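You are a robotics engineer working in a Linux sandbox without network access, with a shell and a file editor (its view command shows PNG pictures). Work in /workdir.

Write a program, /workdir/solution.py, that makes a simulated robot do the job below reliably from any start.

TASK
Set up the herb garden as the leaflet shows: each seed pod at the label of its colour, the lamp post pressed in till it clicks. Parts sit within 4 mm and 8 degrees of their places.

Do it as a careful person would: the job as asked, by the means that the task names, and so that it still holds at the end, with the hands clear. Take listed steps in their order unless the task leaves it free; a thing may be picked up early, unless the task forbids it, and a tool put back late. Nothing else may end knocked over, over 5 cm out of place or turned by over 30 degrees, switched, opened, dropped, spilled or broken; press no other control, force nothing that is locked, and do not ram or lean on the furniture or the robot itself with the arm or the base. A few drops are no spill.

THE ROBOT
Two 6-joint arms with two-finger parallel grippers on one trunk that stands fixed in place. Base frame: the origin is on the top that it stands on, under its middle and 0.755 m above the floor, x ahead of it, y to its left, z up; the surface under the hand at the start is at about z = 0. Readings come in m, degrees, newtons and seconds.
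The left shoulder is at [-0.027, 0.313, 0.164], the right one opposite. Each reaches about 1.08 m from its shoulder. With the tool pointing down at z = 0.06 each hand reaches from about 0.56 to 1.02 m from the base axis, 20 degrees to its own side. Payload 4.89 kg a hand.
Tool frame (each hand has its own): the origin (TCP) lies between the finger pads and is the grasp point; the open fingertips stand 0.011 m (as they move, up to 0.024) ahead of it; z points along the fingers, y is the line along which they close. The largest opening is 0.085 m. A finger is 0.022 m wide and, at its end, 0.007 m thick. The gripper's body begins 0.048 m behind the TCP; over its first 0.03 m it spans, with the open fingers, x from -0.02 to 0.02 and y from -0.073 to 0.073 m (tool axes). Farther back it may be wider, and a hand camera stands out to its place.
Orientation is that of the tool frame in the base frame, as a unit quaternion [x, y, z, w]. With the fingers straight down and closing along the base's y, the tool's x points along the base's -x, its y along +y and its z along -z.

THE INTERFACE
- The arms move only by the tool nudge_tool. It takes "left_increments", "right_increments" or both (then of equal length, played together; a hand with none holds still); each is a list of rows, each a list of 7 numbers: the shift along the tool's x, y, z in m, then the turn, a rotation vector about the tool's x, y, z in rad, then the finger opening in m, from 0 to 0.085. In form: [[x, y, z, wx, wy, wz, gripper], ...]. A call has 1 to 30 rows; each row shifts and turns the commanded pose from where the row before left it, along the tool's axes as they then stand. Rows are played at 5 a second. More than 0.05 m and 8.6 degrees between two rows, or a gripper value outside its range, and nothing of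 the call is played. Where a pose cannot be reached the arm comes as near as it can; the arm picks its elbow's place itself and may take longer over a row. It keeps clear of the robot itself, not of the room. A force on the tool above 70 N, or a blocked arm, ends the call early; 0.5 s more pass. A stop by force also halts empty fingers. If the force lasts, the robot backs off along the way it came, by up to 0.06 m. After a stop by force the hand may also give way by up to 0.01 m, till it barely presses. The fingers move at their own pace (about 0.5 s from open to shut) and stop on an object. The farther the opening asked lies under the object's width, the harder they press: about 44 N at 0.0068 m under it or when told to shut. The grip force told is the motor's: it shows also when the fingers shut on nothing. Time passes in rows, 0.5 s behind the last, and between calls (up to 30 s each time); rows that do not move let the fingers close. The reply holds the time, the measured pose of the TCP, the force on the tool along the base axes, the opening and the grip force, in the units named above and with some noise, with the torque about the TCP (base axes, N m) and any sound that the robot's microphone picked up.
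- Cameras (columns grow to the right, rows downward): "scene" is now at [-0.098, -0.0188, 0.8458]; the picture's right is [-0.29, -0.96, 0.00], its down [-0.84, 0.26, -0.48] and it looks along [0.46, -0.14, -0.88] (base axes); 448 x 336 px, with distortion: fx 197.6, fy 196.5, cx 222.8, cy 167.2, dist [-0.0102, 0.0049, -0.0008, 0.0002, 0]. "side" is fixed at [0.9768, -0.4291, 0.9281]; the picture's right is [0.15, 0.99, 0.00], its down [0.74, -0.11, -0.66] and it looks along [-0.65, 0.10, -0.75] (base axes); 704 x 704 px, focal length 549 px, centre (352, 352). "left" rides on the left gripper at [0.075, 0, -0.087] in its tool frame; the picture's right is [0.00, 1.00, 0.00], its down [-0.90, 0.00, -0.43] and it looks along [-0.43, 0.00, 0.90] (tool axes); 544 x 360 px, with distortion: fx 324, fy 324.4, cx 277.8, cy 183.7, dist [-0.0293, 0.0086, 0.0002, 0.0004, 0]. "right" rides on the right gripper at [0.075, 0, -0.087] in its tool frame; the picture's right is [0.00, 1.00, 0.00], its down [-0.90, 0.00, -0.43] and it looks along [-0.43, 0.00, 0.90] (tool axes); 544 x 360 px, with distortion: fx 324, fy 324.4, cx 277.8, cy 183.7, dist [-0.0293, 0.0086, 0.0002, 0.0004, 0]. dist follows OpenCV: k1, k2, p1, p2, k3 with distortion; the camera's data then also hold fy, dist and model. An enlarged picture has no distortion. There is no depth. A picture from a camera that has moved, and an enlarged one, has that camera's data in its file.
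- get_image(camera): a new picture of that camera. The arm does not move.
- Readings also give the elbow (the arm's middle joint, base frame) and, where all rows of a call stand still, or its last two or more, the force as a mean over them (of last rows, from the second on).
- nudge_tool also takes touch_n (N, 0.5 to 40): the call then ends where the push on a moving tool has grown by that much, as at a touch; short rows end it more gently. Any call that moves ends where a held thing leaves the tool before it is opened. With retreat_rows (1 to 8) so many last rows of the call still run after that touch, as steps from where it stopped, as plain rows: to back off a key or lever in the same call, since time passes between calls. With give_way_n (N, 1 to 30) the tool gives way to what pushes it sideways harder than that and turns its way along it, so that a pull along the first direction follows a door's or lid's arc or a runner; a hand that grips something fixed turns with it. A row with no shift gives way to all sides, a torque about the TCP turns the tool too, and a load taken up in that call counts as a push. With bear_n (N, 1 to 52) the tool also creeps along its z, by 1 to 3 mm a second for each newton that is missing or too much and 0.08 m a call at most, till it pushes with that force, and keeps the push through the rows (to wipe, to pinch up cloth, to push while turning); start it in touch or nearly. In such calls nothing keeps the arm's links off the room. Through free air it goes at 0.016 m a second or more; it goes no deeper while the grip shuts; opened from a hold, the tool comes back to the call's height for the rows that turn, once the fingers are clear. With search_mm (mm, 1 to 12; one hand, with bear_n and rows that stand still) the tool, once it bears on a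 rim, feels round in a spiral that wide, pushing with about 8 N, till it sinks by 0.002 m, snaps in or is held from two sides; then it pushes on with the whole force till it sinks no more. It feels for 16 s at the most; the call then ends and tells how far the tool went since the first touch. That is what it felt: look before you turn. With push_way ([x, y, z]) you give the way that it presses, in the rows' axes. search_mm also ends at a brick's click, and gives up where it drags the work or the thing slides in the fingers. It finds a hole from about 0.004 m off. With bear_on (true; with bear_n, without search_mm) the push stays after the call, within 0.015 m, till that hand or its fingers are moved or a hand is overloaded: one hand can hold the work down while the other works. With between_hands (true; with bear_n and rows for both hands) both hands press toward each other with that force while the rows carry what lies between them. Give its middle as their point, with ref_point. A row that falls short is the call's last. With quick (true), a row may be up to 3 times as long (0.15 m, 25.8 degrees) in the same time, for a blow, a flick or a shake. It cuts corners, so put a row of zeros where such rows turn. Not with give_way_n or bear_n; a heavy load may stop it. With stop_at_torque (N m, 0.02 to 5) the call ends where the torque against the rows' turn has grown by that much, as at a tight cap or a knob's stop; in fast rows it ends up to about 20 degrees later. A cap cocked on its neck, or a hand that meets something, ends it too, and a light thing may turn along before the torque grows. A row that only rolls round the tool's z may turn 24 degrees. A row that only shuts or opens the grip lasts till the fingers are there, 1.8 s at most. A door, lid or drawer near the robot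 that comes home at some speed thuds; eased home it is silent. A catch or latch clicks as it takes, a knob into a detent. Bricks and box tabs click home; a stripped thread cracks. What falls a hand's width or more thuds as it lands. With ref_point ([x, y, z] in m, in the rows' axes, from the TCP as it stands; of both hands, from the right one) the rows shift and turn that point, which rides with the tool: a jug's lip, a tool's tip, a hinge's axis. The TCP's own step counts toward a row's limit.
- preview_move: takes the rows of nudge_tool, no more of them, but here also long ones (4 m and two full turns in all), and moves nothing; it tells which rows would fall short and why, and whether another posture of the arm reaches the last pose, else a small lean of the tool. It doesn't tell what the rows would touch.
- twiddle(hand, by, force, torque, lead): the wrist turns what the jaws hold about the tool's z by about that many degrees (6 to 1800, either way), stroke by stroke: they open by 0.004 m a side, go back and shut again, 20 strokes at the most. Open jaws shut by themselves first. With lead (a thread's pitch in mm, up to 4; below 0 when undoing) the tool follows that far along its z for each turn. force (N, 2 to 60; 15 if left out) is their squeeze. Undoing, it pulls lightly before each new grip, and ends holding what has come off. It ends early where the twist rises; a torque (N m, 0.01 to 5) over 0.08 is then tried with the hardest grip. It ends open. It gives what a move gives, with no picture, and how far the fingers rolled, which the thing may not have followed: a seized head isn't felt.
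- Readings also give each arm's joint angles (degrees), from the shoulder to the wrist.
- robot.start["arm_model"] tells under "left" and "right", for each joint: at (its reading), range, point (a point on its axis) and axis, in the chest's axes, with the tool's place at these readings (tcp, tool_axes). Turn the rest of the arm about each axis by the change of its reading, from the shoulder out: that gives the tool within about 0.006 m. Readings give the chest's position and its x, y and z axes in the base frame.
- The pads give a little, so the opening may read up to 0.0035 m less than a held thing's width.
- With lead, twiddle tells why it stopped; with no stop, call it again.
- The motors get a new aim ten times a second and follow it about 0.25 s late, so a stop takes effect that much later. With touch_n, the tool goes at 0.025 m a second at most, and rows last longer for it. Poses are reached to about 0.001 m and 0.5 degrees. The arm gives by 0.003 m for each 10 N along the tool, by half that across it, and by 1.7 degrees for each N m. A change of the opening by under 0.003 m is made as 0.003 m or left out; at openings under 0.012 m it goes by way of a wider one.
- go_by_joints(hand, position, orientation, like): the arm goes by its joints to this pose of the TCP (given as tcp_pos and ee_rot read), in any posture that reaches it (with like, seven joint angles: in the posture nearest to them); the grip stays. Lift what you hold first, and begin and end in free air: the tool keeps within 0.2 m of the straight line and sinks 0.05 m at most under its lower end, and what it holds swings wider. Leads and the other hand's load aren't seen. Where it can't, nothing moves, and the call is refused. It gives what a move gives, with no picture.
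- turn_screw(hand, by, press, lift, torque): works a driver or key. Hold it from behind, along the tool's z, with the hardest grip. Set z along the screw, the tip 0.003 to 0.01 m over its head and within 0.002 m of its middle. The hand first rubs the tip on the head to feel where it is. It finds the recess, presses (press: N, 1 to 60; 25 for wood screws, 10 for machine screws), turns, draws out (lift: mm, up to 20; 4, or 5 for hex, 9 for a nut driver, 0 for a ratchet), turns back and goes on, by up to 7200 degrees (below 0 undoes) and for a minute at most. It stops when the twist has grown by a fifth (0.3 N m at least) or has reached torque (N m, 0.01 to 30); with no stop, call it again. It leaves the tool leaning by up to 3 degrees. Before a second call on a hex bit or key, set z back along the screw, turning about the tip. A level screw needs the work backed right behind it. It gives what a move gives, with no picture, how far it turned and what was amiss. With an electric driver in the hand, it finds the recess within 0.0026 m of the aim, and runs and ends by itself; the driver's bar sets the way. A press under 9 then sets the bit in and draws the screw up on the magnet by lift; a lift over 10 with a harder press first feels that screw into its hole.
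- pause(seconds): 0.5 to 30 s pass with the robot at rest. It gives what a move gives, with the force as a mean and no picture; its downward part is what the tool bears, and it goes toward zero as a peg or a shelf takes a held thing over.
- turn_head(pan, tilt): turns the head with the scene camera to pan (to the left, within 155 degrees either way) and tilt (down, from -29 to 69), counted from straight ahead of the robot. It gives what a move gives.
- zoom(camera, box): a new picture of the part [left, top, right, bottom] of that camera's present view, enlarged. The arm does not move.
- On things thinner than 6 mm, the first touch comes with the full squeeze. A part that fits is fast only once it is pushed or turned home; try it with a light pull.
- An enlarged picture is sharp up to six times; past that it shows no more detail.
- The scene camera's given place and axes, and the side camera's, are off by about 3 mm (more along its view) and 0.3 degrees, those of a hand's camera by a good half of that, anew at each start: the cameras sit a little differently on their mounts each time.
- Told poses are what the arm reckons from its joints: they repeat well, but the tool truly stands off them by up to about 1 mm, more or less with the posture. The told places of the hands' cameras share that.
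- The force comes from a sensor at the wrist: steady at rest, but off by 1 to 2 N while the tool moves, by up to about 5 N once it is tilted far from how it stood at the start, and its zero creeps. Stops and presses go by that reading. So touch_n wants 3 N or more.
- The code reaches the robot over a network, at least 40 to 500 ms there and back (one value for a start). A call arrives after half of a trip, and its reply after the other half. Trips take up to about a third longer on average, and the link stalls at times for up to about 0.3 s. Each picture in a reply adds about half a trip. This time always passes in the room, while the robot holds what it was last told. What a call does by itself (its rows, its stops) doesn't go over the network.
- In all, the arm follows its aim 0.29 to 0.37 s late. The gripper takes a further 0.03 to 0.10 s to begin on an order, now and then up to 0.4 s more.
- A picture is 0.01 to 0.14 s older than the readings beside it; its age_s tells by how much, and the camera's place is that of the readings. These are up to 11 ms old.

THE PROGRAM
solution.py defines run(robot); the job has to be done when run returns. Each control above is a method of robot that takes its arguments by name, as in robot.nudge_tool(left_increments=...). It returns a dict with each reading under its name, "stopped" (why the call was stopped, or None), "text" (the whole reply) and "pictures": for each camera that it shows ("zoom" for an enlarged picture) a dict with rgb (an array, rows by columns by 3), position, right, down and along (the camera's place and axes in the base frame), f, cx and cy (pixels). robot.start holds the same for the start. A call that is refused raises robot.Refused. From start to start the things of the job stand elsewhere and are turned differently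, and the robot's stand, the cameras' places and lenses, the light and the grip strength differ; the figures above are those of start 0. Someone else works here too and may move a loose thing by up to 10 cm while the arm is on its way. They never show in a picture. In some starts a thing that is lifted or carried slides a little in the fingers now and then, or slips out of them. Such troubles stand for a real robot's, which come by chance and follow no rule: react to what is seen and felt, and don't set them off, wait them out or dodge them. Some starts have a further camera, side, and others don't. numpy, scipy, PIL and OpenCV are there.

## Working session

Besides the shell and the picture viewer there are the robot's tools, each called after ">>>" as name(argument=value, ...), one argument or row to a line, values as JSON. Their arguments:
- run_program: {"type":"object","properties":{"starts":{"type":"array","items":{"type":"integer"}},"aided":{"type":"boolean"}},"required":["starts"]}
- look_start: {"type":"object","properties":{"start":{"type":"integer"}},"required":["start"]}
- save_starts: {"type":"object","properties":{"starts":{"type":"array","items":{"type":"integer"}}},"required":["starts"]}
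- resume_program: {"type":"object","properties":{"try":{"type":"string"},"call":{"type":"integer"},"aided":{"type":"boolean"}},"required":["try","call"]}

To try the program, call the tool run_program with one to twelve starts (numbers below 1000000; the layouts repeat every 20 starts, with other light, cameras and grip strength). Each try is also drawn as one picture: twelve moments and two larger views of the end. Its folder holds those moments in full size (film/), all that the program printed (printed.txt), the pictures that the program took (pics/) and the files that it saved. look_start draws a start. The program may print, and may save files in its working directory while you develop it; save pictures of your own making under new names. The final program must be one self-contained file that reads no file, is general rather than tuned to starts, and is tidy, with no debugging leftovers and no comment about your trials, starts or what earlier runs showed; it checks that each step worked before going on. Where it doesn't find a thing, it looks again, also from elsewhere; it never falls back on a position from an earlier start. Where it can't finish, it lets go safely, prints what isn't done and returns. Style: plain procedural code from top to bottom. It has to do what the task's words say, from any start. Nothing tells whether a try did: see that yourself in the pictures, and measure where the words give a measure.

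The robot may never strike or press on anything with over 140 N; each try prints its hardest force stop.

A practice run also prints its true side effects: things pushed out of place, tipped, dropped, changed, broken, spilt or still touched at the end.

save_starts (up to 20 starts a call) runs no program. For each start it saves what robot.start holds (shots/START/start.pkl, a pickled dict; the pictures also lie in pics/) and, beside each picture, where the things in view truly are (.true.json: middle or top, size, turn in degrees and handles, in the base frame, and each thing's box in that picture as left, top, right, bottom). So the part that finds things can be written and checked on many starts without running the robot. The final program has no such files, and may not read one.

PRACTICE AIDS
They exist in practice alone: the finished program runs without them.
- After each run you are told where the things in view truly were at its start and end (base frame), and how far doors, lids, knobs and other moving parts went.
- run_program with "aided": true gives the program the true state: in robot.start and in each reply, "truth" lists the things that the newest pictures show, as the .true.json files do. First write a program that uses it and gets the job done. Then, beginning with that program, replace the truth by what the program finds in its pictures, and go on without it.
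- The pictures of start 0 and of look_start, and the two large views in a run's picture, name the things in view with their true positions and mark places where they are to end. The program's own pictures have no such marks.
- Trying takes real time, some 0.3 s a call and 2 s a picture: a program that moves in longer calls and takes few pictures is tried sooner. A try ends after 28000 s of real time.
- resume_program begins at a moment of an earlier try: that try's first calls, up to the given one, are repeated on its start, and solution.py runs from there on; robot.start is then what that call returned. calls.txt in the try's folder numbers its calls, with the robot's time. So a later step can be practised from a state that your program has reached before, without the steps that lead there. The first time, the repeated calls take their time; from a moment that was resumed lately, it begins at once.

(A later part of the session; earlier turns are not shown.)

```bash
cd /workdir; wc -l src/*.py solution.py; cat build.sh; cat dev/sab.py; cat dev/debug.py; ls runs | tail -15
```

```text
   463 src/a_vision.py
   209 src/b_motion.py
   425 src/c_task.py
   573 src/d_work.py
  1710 solution.py
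  3380 total
#!/bin/bash
# ./build.sh [clean | extra dev file]  ; lines ending in '# dbg' are dropped from the clean build
cd /workdir
if [ "$1" = clean ]; then cat src/[a-z]_*.py | grep -v '# dbg$' > solution.py
else cat src/[a-z]_*.py $1 dev/debug.py > solution.py; fi
python3 -m py_compile solution.py


# ---- induced drops (dev only)
import random
DROPPED = set(); DROP = dict(circulator=.3, deck=.4, gauge=.4, basket=0, pod=0, dome=0, post=.7, lamp=1)
STEPS[:] = [s for s in STEPS if s["hand"] == "left"]
def sabotage(hand, part, grip, way):
    name = steps_left()[0]["name"]
    if name in DROPPED: return False
    DROPPED.add(name)
    if random.random() > DROP[part["kind"]] or (part["kind"], grip["yaw"]) == ("lamp", 90): return False
    rows = rows_through(hand, way, 22)
    n = random.randint(min(4, len(rows) - 3), min(len(rows) - 3, 45))
    rows = rows[:n + 2]
    state["opening"][hand] = grip["width"] + 4
    for r in rows[n:]: r[6] = state["opening"][hand] / 1000
    play(hand, rows)
    print('  SABOTAGE', n, measured(hand)[:3, 3])
    return True


# ---- debug hooks (dev only)
import pickle, time
np.set_printoptions(precision=2, suppress=True, linewidth=200)
LOG = []; VIEWS = []; LINES = []; _print = print
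def print(*a): LINES.append(' '.join(map(str, a)))
_make_view, _fit, _play, _run = make_view, fit, play, run
def make_view(shot, mount, fingers):
    v = _make_view(shot, mount, fingers); v['id'] = len(VIEWS)
    VIEWS.append(dict(mount=mount, fingers=fingers, told=v['told'], f=shot['f'], cx=shot['cx'], reading={k: x for k, x in state['reading'].items() if k not in ('pictures', 'text', 'arm_model')}))
    return v
def fit(view, kind, frame, spread, reach=2.0, others=NOTHING, pivot=None, least=0.35):
    r = _fit(view, kind, frame, spread, reach, others, pivot, least)
    LOG.append(dict(view=view[-1]['id'], views=[v['id'] for v in view], kind=kind, guess=frame, result=r[0], q=r[1], others=others, spread=spread, reach=reach, pivot=pivot))
    return r
def play(hand, rows, **options):
    ok = _play(hand, rows, **options); r = state['reading']
    extra = [l for l in r['text'].split('\n') if not l.startswith(('stops so far', 'left_', 'right_', 'chest', 'head pan', 'time_s', 'left joints', 'right joints', 'truth'))]
    if extra: print('    [%s t=%.0f]' % (hand, r['time_s']), np.array(r[hand + '_tcp_pos']) * 1000, r[hand + '_wrist_force'], ' | '.join(extra).replace("; the commanded pose now lies on the row's line, as far along as the tool got", '').replace('the force on the tool changed by as much as was asked', 'TOUCH')[:330])
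    return ok
def dbg(*a): print('  .', *[np.round(x, 2) if isinstance(x, (float, np.ndarray, np.floating)) else x for x in a], '(v%d t%.0f)' % (len(VIEWS) - 1, state['reading']['time_s']))
RESUME = None
def checkpoint(name, **more):
    d = {k: v for k, v in state.items() if k not in ('robot', 'reading')}; d['more'] = more
    d['lens'] = {h: dict(rgb=np.zeros(state['lens'][h]['rgb'].shape[:2] + (0,)), f=state['lens'][h]['f'], cx=state['lens'][h]['cx'], cy=state['lens'][h]['cy']) for h in SIDES}
    d['loose'] = {h: [dict(p, overview=None, views=[]) for p in state['loose'][h]] for h in SIDES}
    if state['in order']: d['in order'] = [dict(eye=v['eye'], f=v['f'], centre=v['centre'], smooth=cv2.imencode('.jpg', np.uint8(v['smooth']), [cv2.IMWRITE_JPEG_QUALITY, 97])[1]) for v in state['in order']]
    pickle.dump(d, open('cp_%s.pkl' % name.replace(' ', ''), 'wb')); print('  CP', name, 't=%.1f' % state['reading']['time_s'])
def restore():
    if RESUME:
        import base64; state.update({'in order': None}); state.update(pickle.loads(base64.b64decode(RESUME)))
        for v in state['in order'] or []: v['smooth'] = np.float32(cv2.imdecode(v['smooth'], 1))
def run(robot):
    try: _run(robot)
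    finally:
        pickle.dump((VIEWS, LOG), open('log.pkl', 'wb'))
        open('log.txt', 'w').write('\n'.join(LINES) + '\n'); _print(LINES[-1][:90], '| cpu', round(time.process_time()), 'views', len(VIEWS))
if 'sabotage' not in globals():
    def sabotage(hand, part, grip, way): return False
025_start75
025_start78
025_start79
026_start80
026_start81
026_start82
026_start84
026_start85
026_start86
026_start87
026_start88
026_start89
026_start90
026_start93
026_start95
```

```bash
cd /workdir; cat src/d_work.py
```

```text
# ---------------------------------------------------------------- taking and carrying a part

def hold_at(point, deep, width, play, squeeze, yaws=range(0, 360, 15), least=0):
    """A way to hold a part: where, how far the fingertips reach down past that, the width there, the open fingers'
    play to each side, how far under the width they shut, the turns of the hand, and the least reach that holds."""
    return dict(point=point, deep=deep, width=width, play=play, squeeze=squeeze, yaws=yaws, least=least)


HOLDS = {
    "circulator": [hold_at((0, 0, 33), 4.2, 10.2, 6, 11), hold_at((0, 0, 16), 9, 29.5, 6, 8, (0, 180)),
                   hold_at((0, 0, 16), 9, 39.5, 6, 8, (90, 270))],
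    "deck": [hold_at((0, -46, 19), 7, 18, 7, 18, (0, 180))],
    "gauge": [hold_at((0, 0, 56), 17, 18.8, 7, 8)],
    "basket": [hold_at((0, 0, 35.5), 13.5, 42.8, 4.5, 5.5)],
    "pod": [hold_at((0, 0, 45), 13, 24.9, 6, 5.5)],
    "dome": [hold_at((0, 0, 13), 10, 42.2, 4, 5.5)],
    "post": [hold_at((0, 0, z), 15, width, 9, 12, (yaw, yaw + 180), -5) for z in (160, 95) for width, yaw in ((12, 0), (16, 90))],
    "lamp": [hold_at((0, -6, 22), 16, 22.7, 7, 22, (90, 270))],
}
# Up to this height a part ends sunk in what it goes into, so that the fingertips cannot follow it there.
SUNK = {"gauge": 50, "basket": 34, "pod": 43}


def open_width(grip):
    return grip["width"] + 2 * grip["play"]


@functools.lru_cache
def hand_points(opening):
    """Points on the fingers, the gripper's body and the camera, in the tool frame."""
    body = [(-20, 20, -70, 70, -78, -48), (-38, 38, -45, 45, -150, -78), (45, 105, -30, 30, -120, -70)]
    return np.vstack([box_edges(*b, 4) for b in finger_boxes(opening)] + [box_edges(*b, 10) for b in body])[:, :3]


def fits_round(grip):
    """Whether the open hand is clear of the part that it is to grip."""
    return clearance(carried(grip["hand"], hand_points(open_width(grip))), SHAPES[grip["kind"]]["solids"]) > 0.5


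@functools.lru_cache
def grips_on(kind):
    """All grips on a part, with the hand's pose in the part's frame, in families that differ in the hand's turn only."""
    families = []
    for (rank, hold), lean in itertools.product(enumerate(HOLDS[kind]), range(-170, 181, 10)):
        sin, cos = abs(np.sin(np.radians(lean))), abs(np.cos(np.radians(lean)))
        full = max(0, hold["deep"] - 11 * sin) / max(cos, 0.4) if abs(lean) < 80 else 7
        for depth in [full] + [depth for depth in (7, 4.5, 2, 0, -2.5, -5) if hold["least"] <= depth < full - 1]:
            family = [dict(hold, kind=kind, yaw=yaw, depth=depth, shallow=depth < full, makeshift=False,
                           cost=2 * rank + 0.4 * (hold["deep"] - full) + full - depth,
                           hand=tool(hold["point"], yaw, lean) @ pose((0, 0, depth - fingertip(hold["width"]))))
                      for yaw in hold["yaws"]]
            families.append(list(filter(fits_round, family)))
    return families


def pinches(part):
    """Makeshift grips from above on a part, across whatever it offers, each in a family of its own."""
    kind, small, length = part["kind"], is_small(part["kind"]), length_of(part["kind"], part["frame"])
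    yaws, grips = np.degrees(np.arctan2(length[1], length[0])) + np.arange(0, 360, 15 if small else 180), []
    for along, yaw, lean in itertools.product([0] if small else range(-80, 81, 40), yaws, (0, 15, -15, 30, -30)):
        at = inverse(part["frame"]) @ tool(middle_of(kind, part["frame"]) + along * length, yaw, lean)
        x, y, _ = carried(inverse(at), bulk(kind)).T
        low, high = y[abs(x) < 13].min(), y[abs(x) < 13].max()
        if high - low < WIDE - 10:
            hold = hold_at(carried(at, (0, (low + high) / 2, 0)), 4, round(high - low), 4, 4)
            at = at @ pose((0, (low + high) / 2, (6 if small else 4) - fingertip(hold["width"])))
            grips.append(dict(hold, kind=kind, yaw=0, depth=6, shallow=False, makeshift=True, hand=at,
                              cost=(high - low + abs(along)) / 10))
    return [[grip] for grip in grips if fits_round(grip)]


def short_of_seat(grip, held):
    """How high over its seat a part is when the fingertips are just clear of what it goes into."""
    tips = carried(inverse(held), [(x, 0, fingertip(grip["width"])) for x in (-11, 11)])
    return max(0, SUNK.get(grip["kind"], -99) + 1.5 - tips[:, 2].min())


def backdrop(x):
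    """How high the leaflet, which leans behind the farthest parts, may stand at this distance."""
    return np.minimum(2 * (x - state["far"] - 35), 270)


def room_for(hand, frame, grip, solids, floor):
    """How near the open hand and the wrist come to the things about them, up to 8 mm."""
    local = hand_points(open_width(grip))
    points, joints = carried(frame, local), wrist_joints(hand, frame)
    if ((points[:, 2] < np.maximum(floor + 1.5, backdrop(points[:, 0]))).any()
            or (joints[:, 2] < WRIST_RADIUS + np.maximum(45, backdrop(joints[:, 0] + 40))).any()):
        return -1
    near = solids[gaps(frame[None, :3, 3], solids)[0] < 170]
    return min(clearance(points[local[:, 2] < fingertip(grip["width"]) - 2], near),
               clearance(joints, solids) - WRIST_RADIUS, 8)


def cells(points):
    return tuple(np.clip(points[:, :2] / 5 + 250, 0, 499).astype(int).T)


def skyline(hand, part):
    """A map of how high things stand, for carrying the part. A part that is unaccounted for may stand anywhere."""
    ground = max([40 if hand == "left" else 20]
                 + [TRAY + SHAPES[kind]["height"] for kind in KINDS[hand] if unaccounted(hand, kind) > 0])
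    heights = np.tile(np.maximum(ground, backdrop(5 * (np.arange(500.0) - 250)))[:, None], 500)
    for other in bystanders(hand, part):
        points = body_of(other)
        np.maximum.at(heights, cells(points), points[:, 2])
    return cv2.dilate(heights, cv2.getStructuringElement(cv2.MORPH_ELLIPSE, (7, 7)))


def way_above(hand, heights, load, stops):
    """The poses of a way through the stops that rises just enough to keep the load and the wrist over the heights."""
    legs = [between(hand, first, last, 8, 2)[0][:-1] for first, last in zip(stops, stops[1:])]
    path, needs = [*itertools.chain(*legs), stops[-1]], []
    underside = np.vstack([ring(0.7 * WRIST_RADIUS, -0.7 * WRIST_RADIUS, 20)[:, :3], (0, 0, -WRIST_RADIUS)])
    for frame in path:
        points = np.vstack([carried(frame, load), *(joint + underside for joint in wrist_joints(hand, frame))])
        needs.append(frame[2, 3] + 8 + (heights[cells(points)] - points[:, 2]).max())
    needs[0], needs[-1] = max(needs[0], stops[0][2, 3]), max(needs[-1], stops[-1][2, 3])
    levels = np.maximum.accumulate(needs)[1:]
    levels = levels.max() - (levels.max() - levels) // 25 * 25
    way, leg_of = [], np.repeat(range(len(legs)), [len(leg) for leg in legs])
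    for (level, _), span in itertools.groupby(range(len(levels)), key=lambda at: (levels[at], leg_of[at])):
        span = list(span)
        way += [raised(frame, level - frame[2, 3]) for frame in (path[span[0]], path[span[-1] + 1])]
    return way


def low_way(hand, part, grip, held, start, end):
    """The lowest way to carry the part, straight or round the near side. It ends at or above the end."""
    heights = skyline(hand, part)
    load = np.vstack([carried(held, bulk(part["kind"])), hand_points(grip["width"])])
    path = between(hand, start, end, 20, 5)[0]
    ways = [way_above(hand, heights, load, [start, end])]
    for back, turning in itertools.product((50, 85, 115), (True, False)):
        vias = [shifted(path[int(share * len(path))], (-back, 0, 0)) for share in (0.25, 0.8)]
        vias = [via if turning else shifted(start, (via - start)[:3, 3]) for via in vias]
        if apart(start, end) > 150 and all(in_reach(hand, via) and carried(via, load)[:, 0].min() > 90 for via in vias):
            ways.append(way_above(hand, heights, load, [start, *vias, end]))
    return min(ways, key=lambda way: max(frame[2, 3] for frame in way) + 30 * (way is not ways[0]))


def openings(hand, family, frame, sunk, solids, limit):
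    """The grips of a family that the hand can take on a part at this pose, tilted no more than the limit:
    each with the hand's pose, its room and what that pose costs."""
    found = []
    for grip in family:
        at = raised(frame, sunk and short_of_seat(grip, inverse(grip["hand"]))) @ grip["hand"]
        tilt = 180 - tilt_of(at)
        if tilt < limit and (limit > 45 or not grip["shallow"]) and in_reach(hand, at):
            room = room_for(hand, at, grip, solids, lowest(grip["kind"], frame))
            cost = tilt / 16 + (tilt / 45) ** 2 + 1.5 * (at[2, 0] < -0.1) - 0.3 * room
            # Where the fingers have met something unforeseen, another tilt is tried, and then another way to close.
            misses = [other for other in state["misses"] if apart(at, other) < 30 and abs(at[:3, 1] @ other[:3, 1]) > 0.9]
            cost += 8 * sum(abs(at - other)[:3, :3].max() < 0.3 for other in misses)
            found += [(grip, at, room, cost)] * bool(room > 0.5 and len(misses) < 3)
    return found


def plan(hand, part, families, ends, sunk, limit):
    """Choose a grip on the part and one of the ends for it: in reach, with room, and with little tilting and turning.
    Returns the grip and the part's pose at that end, or None."""
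    period, solids, options = SHAPES[part["kind"]]["period"], solids_of(bystanders(hand, part)), []
    for family in families:
        picks = openings(hand, family, part["frame"], False, solids, limit)
        for end in ends if picks else []:
            puts = openings(hand, family, end, sunk, solids, limit)
            for (grip, pick, room, cost), (other, put, other_room, other_cost) in itertools.product(picks, puts):
                if period == 0 or (grip["yaw"] - other["yaw"]) % period == 0:
                    turning = turn_between(hand, state["aim"][hand], pick) + turn_between(hand, pick, put)
                    total = grip["cost"] + cost + other_cost + turning / 120 - min(room, other_room)
                    total += 6 * (part["kind"] == "lamp" and grip["yaw"] == 90)
                    options.append((total, grip, pick, put, end @ pose(yaw=other["yaw"] - grip["yaw"])))
    refused = collections.Counter()
    for total, grip, pick, put, end in sorted(options, key=lambda option: option[0]):
        keys = [tuple(np.round(frame[:3, :3] / 0.2).ravel()) + (frame is pick,) for frame in (pick, put)]
        if refused.total() < 80 and max(refused[key] for key in keys) < 3:
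            way = low_way(hand, part, grip, inverse(grip["hand"]), pick, put)
            if reachable(hand, way_over(state["aim"][hand], pick) + way + [put]):
                dbg('plan', part['kind'], 'at', part['frame'][:3, 3], 'cost', total, 'depth', grip['depth'], 'tilts', 180 - tilt_of(pick), 180 - tilt_of(put), 'turns', wrist_turn(hand, pick), wrist_turn(hand, put), 'refused', refused.total() // 2)  # dbg
                return grip, end
            refused.update(keys)
    dbg('no plan', len(options), limit, refused.total() // 2)  # dbg
    return None


def holding(hand, grip):
    return state["reading"][hand + "_grip_force"] > 4 and abs(width_of(hand) - grip["width"] + 1) < 3


def hover_height(part, grip):
    """How far over its grip the hand is well clear of the part."""
    return body_of(part)[:, 2].max() - carried(part["frame"] @ grip["hand"], (0, 0, fingertip(grip["width"])))[2] + 25


def confirm(hand, part, grip):
    """Look at the part from just above its grip, and note how it lies. Returns whether it is there."""
    kind, others = part["kind"], solids_of(bystanders(hand, part))
    if not travel(hand, raised(part["frame"] @ grip["hand"], hover_height(part, grip)), min(WIDE, open_width(grip) + 20)):
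        return False
    view = look(hand, corners(kind, part["frame"], 8))
    frame, quality = spot(view, kind, part["frame"], 8, others, 0.3 if part["views"] else 3, 0.2)
    dbg('hover', kind, frame[:3, 3], 'moved', untwist(inverse(part['frame']) @ frame), quality)  # dbg
    if part["views"]:
        part["frame"] = fit([*part["views"], view], kind, frame, FREE, 1.5, others)[0]
        return quality > 0.4
    frame[2, 3] = TRAY * (frame[2, 3] > 3.5)
    part["frame"] = fit([view], kind, frame, (5, 5, 0.1, 0.1, 0.1, 3), 2, others)[0]
    return quality > (0.6 if kind == "dome" else 0.45) and looks_like(view, kind, part["frame"])


def let_go(hand, part, grip):
    set_fingers(hand, open_width(grip))
    move(hand, raised(state["aim"][hand], hover_height(part, grip)), stride=15)


def grasp(hand, part, grip):
    """Come down on the part and shut the fingers. Returns its pose in the hand, or None."""
    pick = part["frame"] @ grip["hand"]
    # The last stretch runs along the pads, which need not stand plumb.
    near = shifted(pick, 18 * ((0, 0, 1) - pick[2, 1] * pick[:3, 1]))
    move(hand, raised(near, hover_height(part, grip) - 33), opening=open_width(grip))
    if move(hand, near, pick, stride=5, touch_n=5) or measured(hand)[2, 3] < pick[2, 3] + np.clip(grip["depth"], 2.5, 7):
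        set_fingers(hand, max(0, grip["width"] - grip["squeeze"]))
        if grip["makeshift"]:
            while state["reading"][hand + "_grip_force"] < 12 and state["opening"][hand] > 14:
                set_fingers(hand, state["opening"][hand] - 3.5)
            grip["width"] = width_of(hand) + 1
        dbg('grip', width_of(hand), state['reading'][hand + '_grip_force'], untwist(inverse(pick) @ measured(hand)), state['reading'][hand + '_wrist_force'])  # dbg
        if holding(hand, grip):
            held = inverse(measured(hand)) @ part["frame"]
            held[1, 3] -= carried(held, grip["point"])[1]
            return held
    let_go(hand, part, grip)
    return None


def carry(hand, part, grip, held, frame):
    """Carry the held part to this pose, or as low over it as is safe. Returns whether it got there."""
    way = low_way(hand, part, grip, held, state["aim"][hand], frame @ inverse(held))
    dbg('way', np.round(np.array([w[2, 3] for w in way[::2]]) - way[0][2, 3] + (way[0] @ held)[2, 3]))  # dbg
    if sabotage(hand, part, grip, way): return False  # dbg
    return move(hand, *way, stride=22) and holding(hand, grip)


def held_pose(hand, view, kind, held, slide=18):
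    """Where the part sits in the hand, as the picture shows it: it may have turned between the pads,
    or slid down by so many mm."""
    at = measured(hand)
    pads, guess = at @ pose((0, 0, fingertip(width_of(hand)) - 10)), at @ held
    spin = 3 if kind == "circulator" else 0.4
    frame, kept = fit([view], kind, guess, (0.7, 0.4, 0.25, 0.2, 0.3, spin), 1.5, pivot=pads, least=2)
    step = np.degrees(1.3 / max(SHAPES[kind]["size"], SHAPES[kind]["height"]))
    starts = [pads @ twist((0, 0, 0, 0, swing, turn)) @ inverse(pads) @ guess
              for swing in np.arange(-(14 // step), 14 // step + 1) * step
              for turn in (np.arange(-15, 16, 2.5) if kind == "circulator" else [0])]
< truncated lines 258-259 >
...own in range(-2, slide + 1)])
    best, rating = frame, 1.15 * kept
    for start in [guess] + leading(4, sweep([view], kind, starts, shifts, 1, view["fingers"])):
        slid, quality = fit([view], kind, start, (1, 0.4, 1, 0.5, 2, spin), 1.5, pivot=pads, least=2)
        change = untwist(inverse(pads) @ slid @ inverse(guess) @ pads)
        quality /= 1 + 0.015 * np.linalg.norm(change) + 0.25 * (np.linalg.norm(change[:3]) > 1.5)
        if quality > rating:
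            best, rating = slid, quality
    dbg('in hand', untwist(inverse(pads) @ frame @ inverse(guess) @ pads), 2 * kept, *(['SLID', untwist(inverse(pads) @ best @ inverse(guess) @ pads), 2 * rating] if best is not frame else []))  # dbg
    return inverse(at) @ best


def set_down(hand, part, grip, held, end):
    """Set the held part down at this pose and let go. Returns whether it was held till then."""
    if not carry(hand, part, grip, held, raised(end, 10)) and not holding(hand, grip):
        return False
    held = held_pose(hand, look(hand), part["kind"], held)
    move(hand, raised(end, 10) @ inverse(held), stride=5, touch_n=5)
    move(hand, raised(end, -4) @ inverse(held), stride=1.5, touch_n=3)
    kept = holding(hand, grip)
    let_go(hand, dict(part, frame=end), grip)
    return kept


# ---------------------------------------------------------------- putting a part in its place

def step_of(name, kind, on, point, entry, slack, hole=None):
    """A step: its part ends at the point in the frame of what it goes on, having gone in by entry.
    It may be let go so many mm (slack) before that."""
    return dict(name=name, kind=kind, on=on, offset=pose(point), entry=entry, slack=slack, hole=hole,
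                hand="left" if kind in KINDS["left"] else "right")


STEPS = [step_of("circulator", "circulator", "pen", (0, 0, 8), 7.8, 3), step_of("deck", "deck", "tank", (0, 0, 70), 6, 1.6),
         step_of("gauge", "gauge", "deck", (*GAUGE_HOLE, -39), 50, 15),
         *(step_of(f"basket {n + 1}", "basket", "deck", (*HOLES[n], -23), 34, 8) for n in range(5)),
         *(step_of(f"pod {n + 1}", "pod", "deck", (*HOLES[n], -19), 43, 10, n) for n in range(5)),
         *(step_of(f"dome {n + 1}", "dome", f"basket {n + 1}", (0, 0, 37), 23, 4) for n in range(5)),
         step_of("post", "post", "socket", (0, 0, 20), 40, 20), step_of("lamp", "lamp", "post", (0, 0, 168), 22, 6)]
# The parts that fit so closely that the hand may have to feel for their places.
CLOSE_FITS = ("circulator", "gauge", "post", "lamp")


def goal_of(step):
    return frame_of(step["on"]) @ step["offset"]


def height_over(hand, held, goal):
    return (inverse(goal) @ measured(hand) @ held)[2, 3]


def sink_to(hand, held, goal, height, stride, touch):
    """Lower the held part straight to that height over its goal. Returns whether it touched nothing."""
    drop = goal[:3, 2] * (height - height_over(hand, held, goal))
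    clear = move(hand, shifted(state["aim"][hand], drop), stride=stride, touch_n=touch)
    dbg('  at', height, untwist(inverse(goal) @ measured(hand) @ held), state['reading'][hand + '_wrist_force'])  # dbg
    return clear


def bear(hand, force, rows, **options):
    """Push straight down with this force."""
    way = (measured(hand)[:3, :3].T @ (0, 0, -1)).tolist()
    play(hand, [[0.0] * 6 + [state["opening"][hand] / 1000]] * rows, bear_n=force, push_way=way, **options)


def in_view(hand, kind, held, points=None, slide=18):
    """A view from a hand that holds a part: the picture, the part's pose in the hand, and what it hides."""
    view = look(hand, points)
    held = held_pose(hand, view, kind, held, slide)
    return view, held, solids_of([dict(kind=kind, frame=measured(hand) @ held)] * (kind != "dome"))


def line_up(hand, step, part, grip, held, turn):
    """Bring the held part just over its place, correcting by sight. Returns its pose in the hand, or None."""
    kind, on = step["kind"], step["on"]
    over = step["entry"] + (36 if kind == "lamp" else 8)
    # A part that would hide its place from the camera stops beside it first.
    aside = 50 if kind == "deck" else -170 if (kind, grip["yaw"]) == ("lamp", 90) else 0
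    if not carry(hand, part, grip, held, goal_of(step) @ turn @ pose((0, aside, over))):
        return None
    view, held, load = in_view(hand, kind, held)
    # The shiny post is easily mistaken, so it is only sought close to where the deck shows it to be.
    if not any(sight(view, mark, 8, load) for mark in dict.fromkeys((on, landmark())) if mark != "post"):
        return None
    if on == "post" and not aside:
        sight(view, on, 2.5, load)
    if not move(hand, raised(goal_of(step) @ turn, over) @ inverse(held), stride=5, touch_n=8) or not holding(hand, grip):
        return None
    if kind not in ("deck", "basket", "pod"):
        points = np.vstack([carried(goal_of(step), grid(30, 30) + (0, 0, z)) for z in (step["entry"] - 10, over + 35)])
        view, held, load = in_view(hand, kind, held, points, 2)
        sight(view, on, 0, load)
    return held


def insert(hand, step, grip, held, goal):
    """Lower the lined-up part into its place, till it rests or the fingertips can go no farther.
    Returns whether it is in."""
    entry, short, close = step["entry"], short_of_seat(grip, held), step["kind"] in CLOSE_FITS
    if all(move(hand, goal @ pose((0, 0, entry + gap)) @ inverse(held), stride=2.5, touch_n=4) for gap in (5, 2)[not close:]):
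        sink_to(hand, held, goal, entry - 4, 1.5, 5)
    for feel in (close, False):
        if holding(hand, grip) and height_over(hand, held, goal) < entry - 2.5:
            if short > 0:
                sink_to(hand, held, goal, short, 5, 6)
            elif height_over(hand, held, goal) < 8 or sink_to(hand, held, goal, 4, 5, 7):
                sink_to(hand, held, goal, -5, 1.3, 4)
            if height_over(hand, held, goal) < short + step["slack"]:
                return height_over(hand, held, goal) > -3.8
        if feel and holding(hand, grip):
            bear(hand, 9, 8, search_mm=3)
            dbg('  felt', untwist(inverse(goal) @ measured(hand) @ held), state['reading'][hand + '_wrist_force'])  # dbg
    return False


def put(hand, step, part, grip, held, turn):
    """Put the held part in its place and let go, or else put it back. Returns whether it went in."""
    for _ in range(5):
        lined_up = line_up(hand, step, part, grip, held, turn)
        if lined_up is None:
            break
        held, goal = lined_up, goal_of(step) @ turn
        if step["kind"] in ("post", "lamp"): checkpoint('over' + step['kind'], held=held, goal=goal)  # dbg
        if insert(hand, step, grip, held, goal):
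            let_go(hand, dict(part, frame=goal), grip)
            return True
        if not holding(hand, grip):
            break
    if holding(hand, grip) and set_down(hand, part, grip, held, part["frame"]):
        doubt(part, part["frame"])
    else:
        print("  it slipped out")
        note_fall(hand, held)
    return False


def note_fall(hand, held):
    """Note where a part left the hand without being in its place."""
    state["falls"].append((measured(hand) @ held)[:2, 3])


def seated(hand, step, turn, from_here):
    """Check by sight, from more sides if need be, that the part sits in its place, and note it there."""
    kind, name = step["kind"], step["name"]
    goal = goal_of(step) @ turn
    top = carried(goal, (0, 0, SHAPES[kind]["height"]))
    for lean in [None] * from_here + [15, 5]:
        if lean is None or stand_over(hand, top, 300, [yaw + 120 * (lean == 5) for yaw in near_turns(hand)], lean):
            view = look(hand, corners(kind, goal, 20))
            frame, quality = spot(view, kind, goal, 5, solids_of(assembly(without=(name, "dome"))), 0.3, 0.2)
            miss = untwist(inverse(goal) @ frame)
            dbg('check', miss, quality)  # dbg
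            if quality > 0.55 and np.linalg.norm(miss[:3]) < 4:
                frame[2, 3] = goal[2, 3]
                state["placed"][name] = dict(kind=kind, offset=inverse(state["tank"]) @ frame @ inverse(turn))
                return True
    state["placed"].pop(name, None)
    return False


def new_place(hand, part):
    """A grip and a pose at which to set down a part that cannot go to its place as it lies, or None:
    upright where another was taken from, or else lying another way, or else just where there is more room."""
    kind, solids = part["kind"], solids_of(bystanders(hand, part))
    # Only the place that the deck came from has room for a long part.
    places = state["spots"][hand][-3 if is_small(kind) else -1:]
    here = middle_of(kind, part["frame"]) * (1, 1, 0)
    if is_small(kind) and (abs(carried(inverse(state["tank"]), here)[:2]) > (150, 60)).any():
        places.append(pose(here))
    choices = [(pose(), grips_on(kind))] * (kind != "gauge") + [(pose((0, 0, 0), 0, *RESTS[kind][0]), grips_on(kind))]
    for rest, families in choices + [(part["frame"], pinches(part))]:
        step = 180 if SHAPES[kind]["size"] > 100 else 45 if SHAPES[kind]["period"] or tilt_of(rest) > 1 else 360
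        ends = [place @ pose(yaw=yaw - yaw_of(rest)) @ resting(kind, rest, TRAY)
                for place in places for yaw in range(0, 360, step)]
        ends = [end for end in ends if clearance(carried(end, bulk(kind)), solids) > 8
                and abs(end[:3, 2] - part["frame"][:3, 2]).max() + apart(end, part["frame"]) / 50 > 0.8]
        choice = plan(hand, part, families, ends, False, 92)
        if choice:
            return choice
    return None


def take(hand, part, grip):
    """Look at the part and grip it. Returns its pose in the hand, or None."""
    seen_at = part["frame"]
    if grip is None or not confirm(hand, part, grip):
        doubt(part, seen_at)
        return None
    held = grasp(hand, part, grip)
    if held is None:
        state["misses"].append(part["frame"] @ grip["hand"])
    elif not part["views"] and not state["falls"] and part["kind"] not in ("gauge", "post", "lamp"):
        state["spots"][hand].append(raised(part["frame"], -part["frame"][2, 3]))
    return held


def set_aside(hand, part):
    """Set a part down anew, so that it can be taken better. Returns whether it was moved."""
    grip, end = new_place(hand, part) or (None, None)
    held = take(hand, part, grip)
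    if held is not None:
        set_down(hand, part, grip, held, end)
        note_fall(hand, held)
    return held is not None


def fish_out(hand, step):
    """Take the deck off again, and get out the part that has fallen through one of its holes."""
    deck = dict(kind="deck", views=[watch_garden(hand)], frame=frame_of("deck"))
    del state["placed"]["deck"]
    if any(set_aside(hand, deck) for _ in range(3)):
        for _ in range(5):
            part = survey(hand, step)
            if part is None or set_aside(hand, part):
                return


def attempt(hand, step, part):
    """Take the part and put it in its place. One that lies awkwardly is only set down anew."""
    goal, choice = goal_of(step), None
    # A tilted hand sees too little of the places for the post and the lamp.
    for limit in (22,) if step["kind"] in ("post", "lamp") else (31, 92):
        choice = choice or plan(hand, part, grips_on(step["kind"]), [goal], True, limit)
    if choice is None:
        set_aside(hand, part)
        return
    grip, turn = choice[0], inverse(goal) @ choice[1]
    held = take(hand, part, grip)
    if held is not None and put(hand, step, part, grip, held, turn):
        move(hand, raised(state["aim"][hand], 40), opening=WIDE)
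        if not seated(hand, step, turn, True):
            note_fall(hand, held)


def press_post(hand):
    """Press on the post's top with the shut fingertips, harder and harder till it clicks."""
    top = carried(frame_of("post"), (0, 0, SHAPES["post"]["height"] + fingertip(0)))
    for yaw in near_turns(hand)[:3]:
        target = tool(top, yaw)
        if not state["clicked"] and in_reach(hand, target) and travel(hand, raised(target, 12), 0, top[2] + 30):
            move(hand, raised(target, -4), stride=2, touch_n=4)
            for force in range(8, 53, 4):
                if not state["clicked"]:
                    bear(hand, force, 4, bear_on=True)
                    dbg('  press', force, measured(hand)[:3, 3] - top, state['reading'][hand + '_wrist_force'])  # dbg
            move(hand, raised(target, 50), stride=15)
    if not state["clicked"]:
        raise Unfinished("the post did not click")


def domes_in_place(hand):
    """Look at the domes again; any that has come off is to be put on anew."""
    domes = [step for step in STEPS if step["kind"] == "dome"]
    seen = stand_over(hand, carried(frame_of("deck"), (0, 18, 40)), 380, near_turns(hand, yaw_of(state["tank"]) + 90))
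    if not seen or not sight(look(hand), "deck", 8):
        find_garden(hand)
    return all([seated(hand, step, pose(), True) for step in domes])


def change_to(hand):
    """Clear the other arm away. At a hand's first turn, find the garden with its camera and calibrate that."""
    park("left" if hand == "right" else "right")
    state.update({"busy": hand, "in order": None})
    if hand not in state["calibrated"]:
        for again in range(3):
            if again or "tank" not in state:
                find_garden(hand)
            if calibrate(hand):
                state["calibrated"].append(hand)
                return
        raise Unfinished(f"the {hand} camera could not be calibrated")


def steps_left():
    return [step for step in STEPS if step["name"] not in state["placed"]]


def do_step(step):
    hand, kind = step["hand"], step["kind"]
    state.update(doubts=collections.defaultdict(list), misses=[], falls=[], clicked=False)
    if hand != state["busy"]:
        change_to(hand)
    if kind == "pod" and "labels" not in state:
        state["labels"] = read_labels(hand)
    for _ in range(10):
        if kind == "lamp" and not domes_in_place(hand):
            return
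        part = survey(hand, step)
        if part is None and kind == "gauge" and state["falls"]:
            fish_out(hand, step)
            return
        if part is None:
            raise Unfinished(f"the {step['name']} was not found")
        attempt(hand, step, part)
        if step["name"] in state["placed"]:
            if kind == "post":
                press_post(hand)
            return
    raise Unfinished(f"the {step['name']} could not be put in")


def run(robot):
    begin(robot)
    restore()  # dbg
    try:
        for _ in range(2 * len(STEPS)):
            if steps_left():
                print(steps_left()[0]["name"])
                name = steps_left()[0]["name"]  # dbg
                do_step(steps_left()[0])
                checkpoint(name)  # dbg
    except Unfinished as reason:
        print(f"Stopped: {reason}.")
    park(state["busy"])
    print("Not done: " + ", ".join(step["name"] for step in steps_left()) if steps_left() else "The herb garden is set up.")
```

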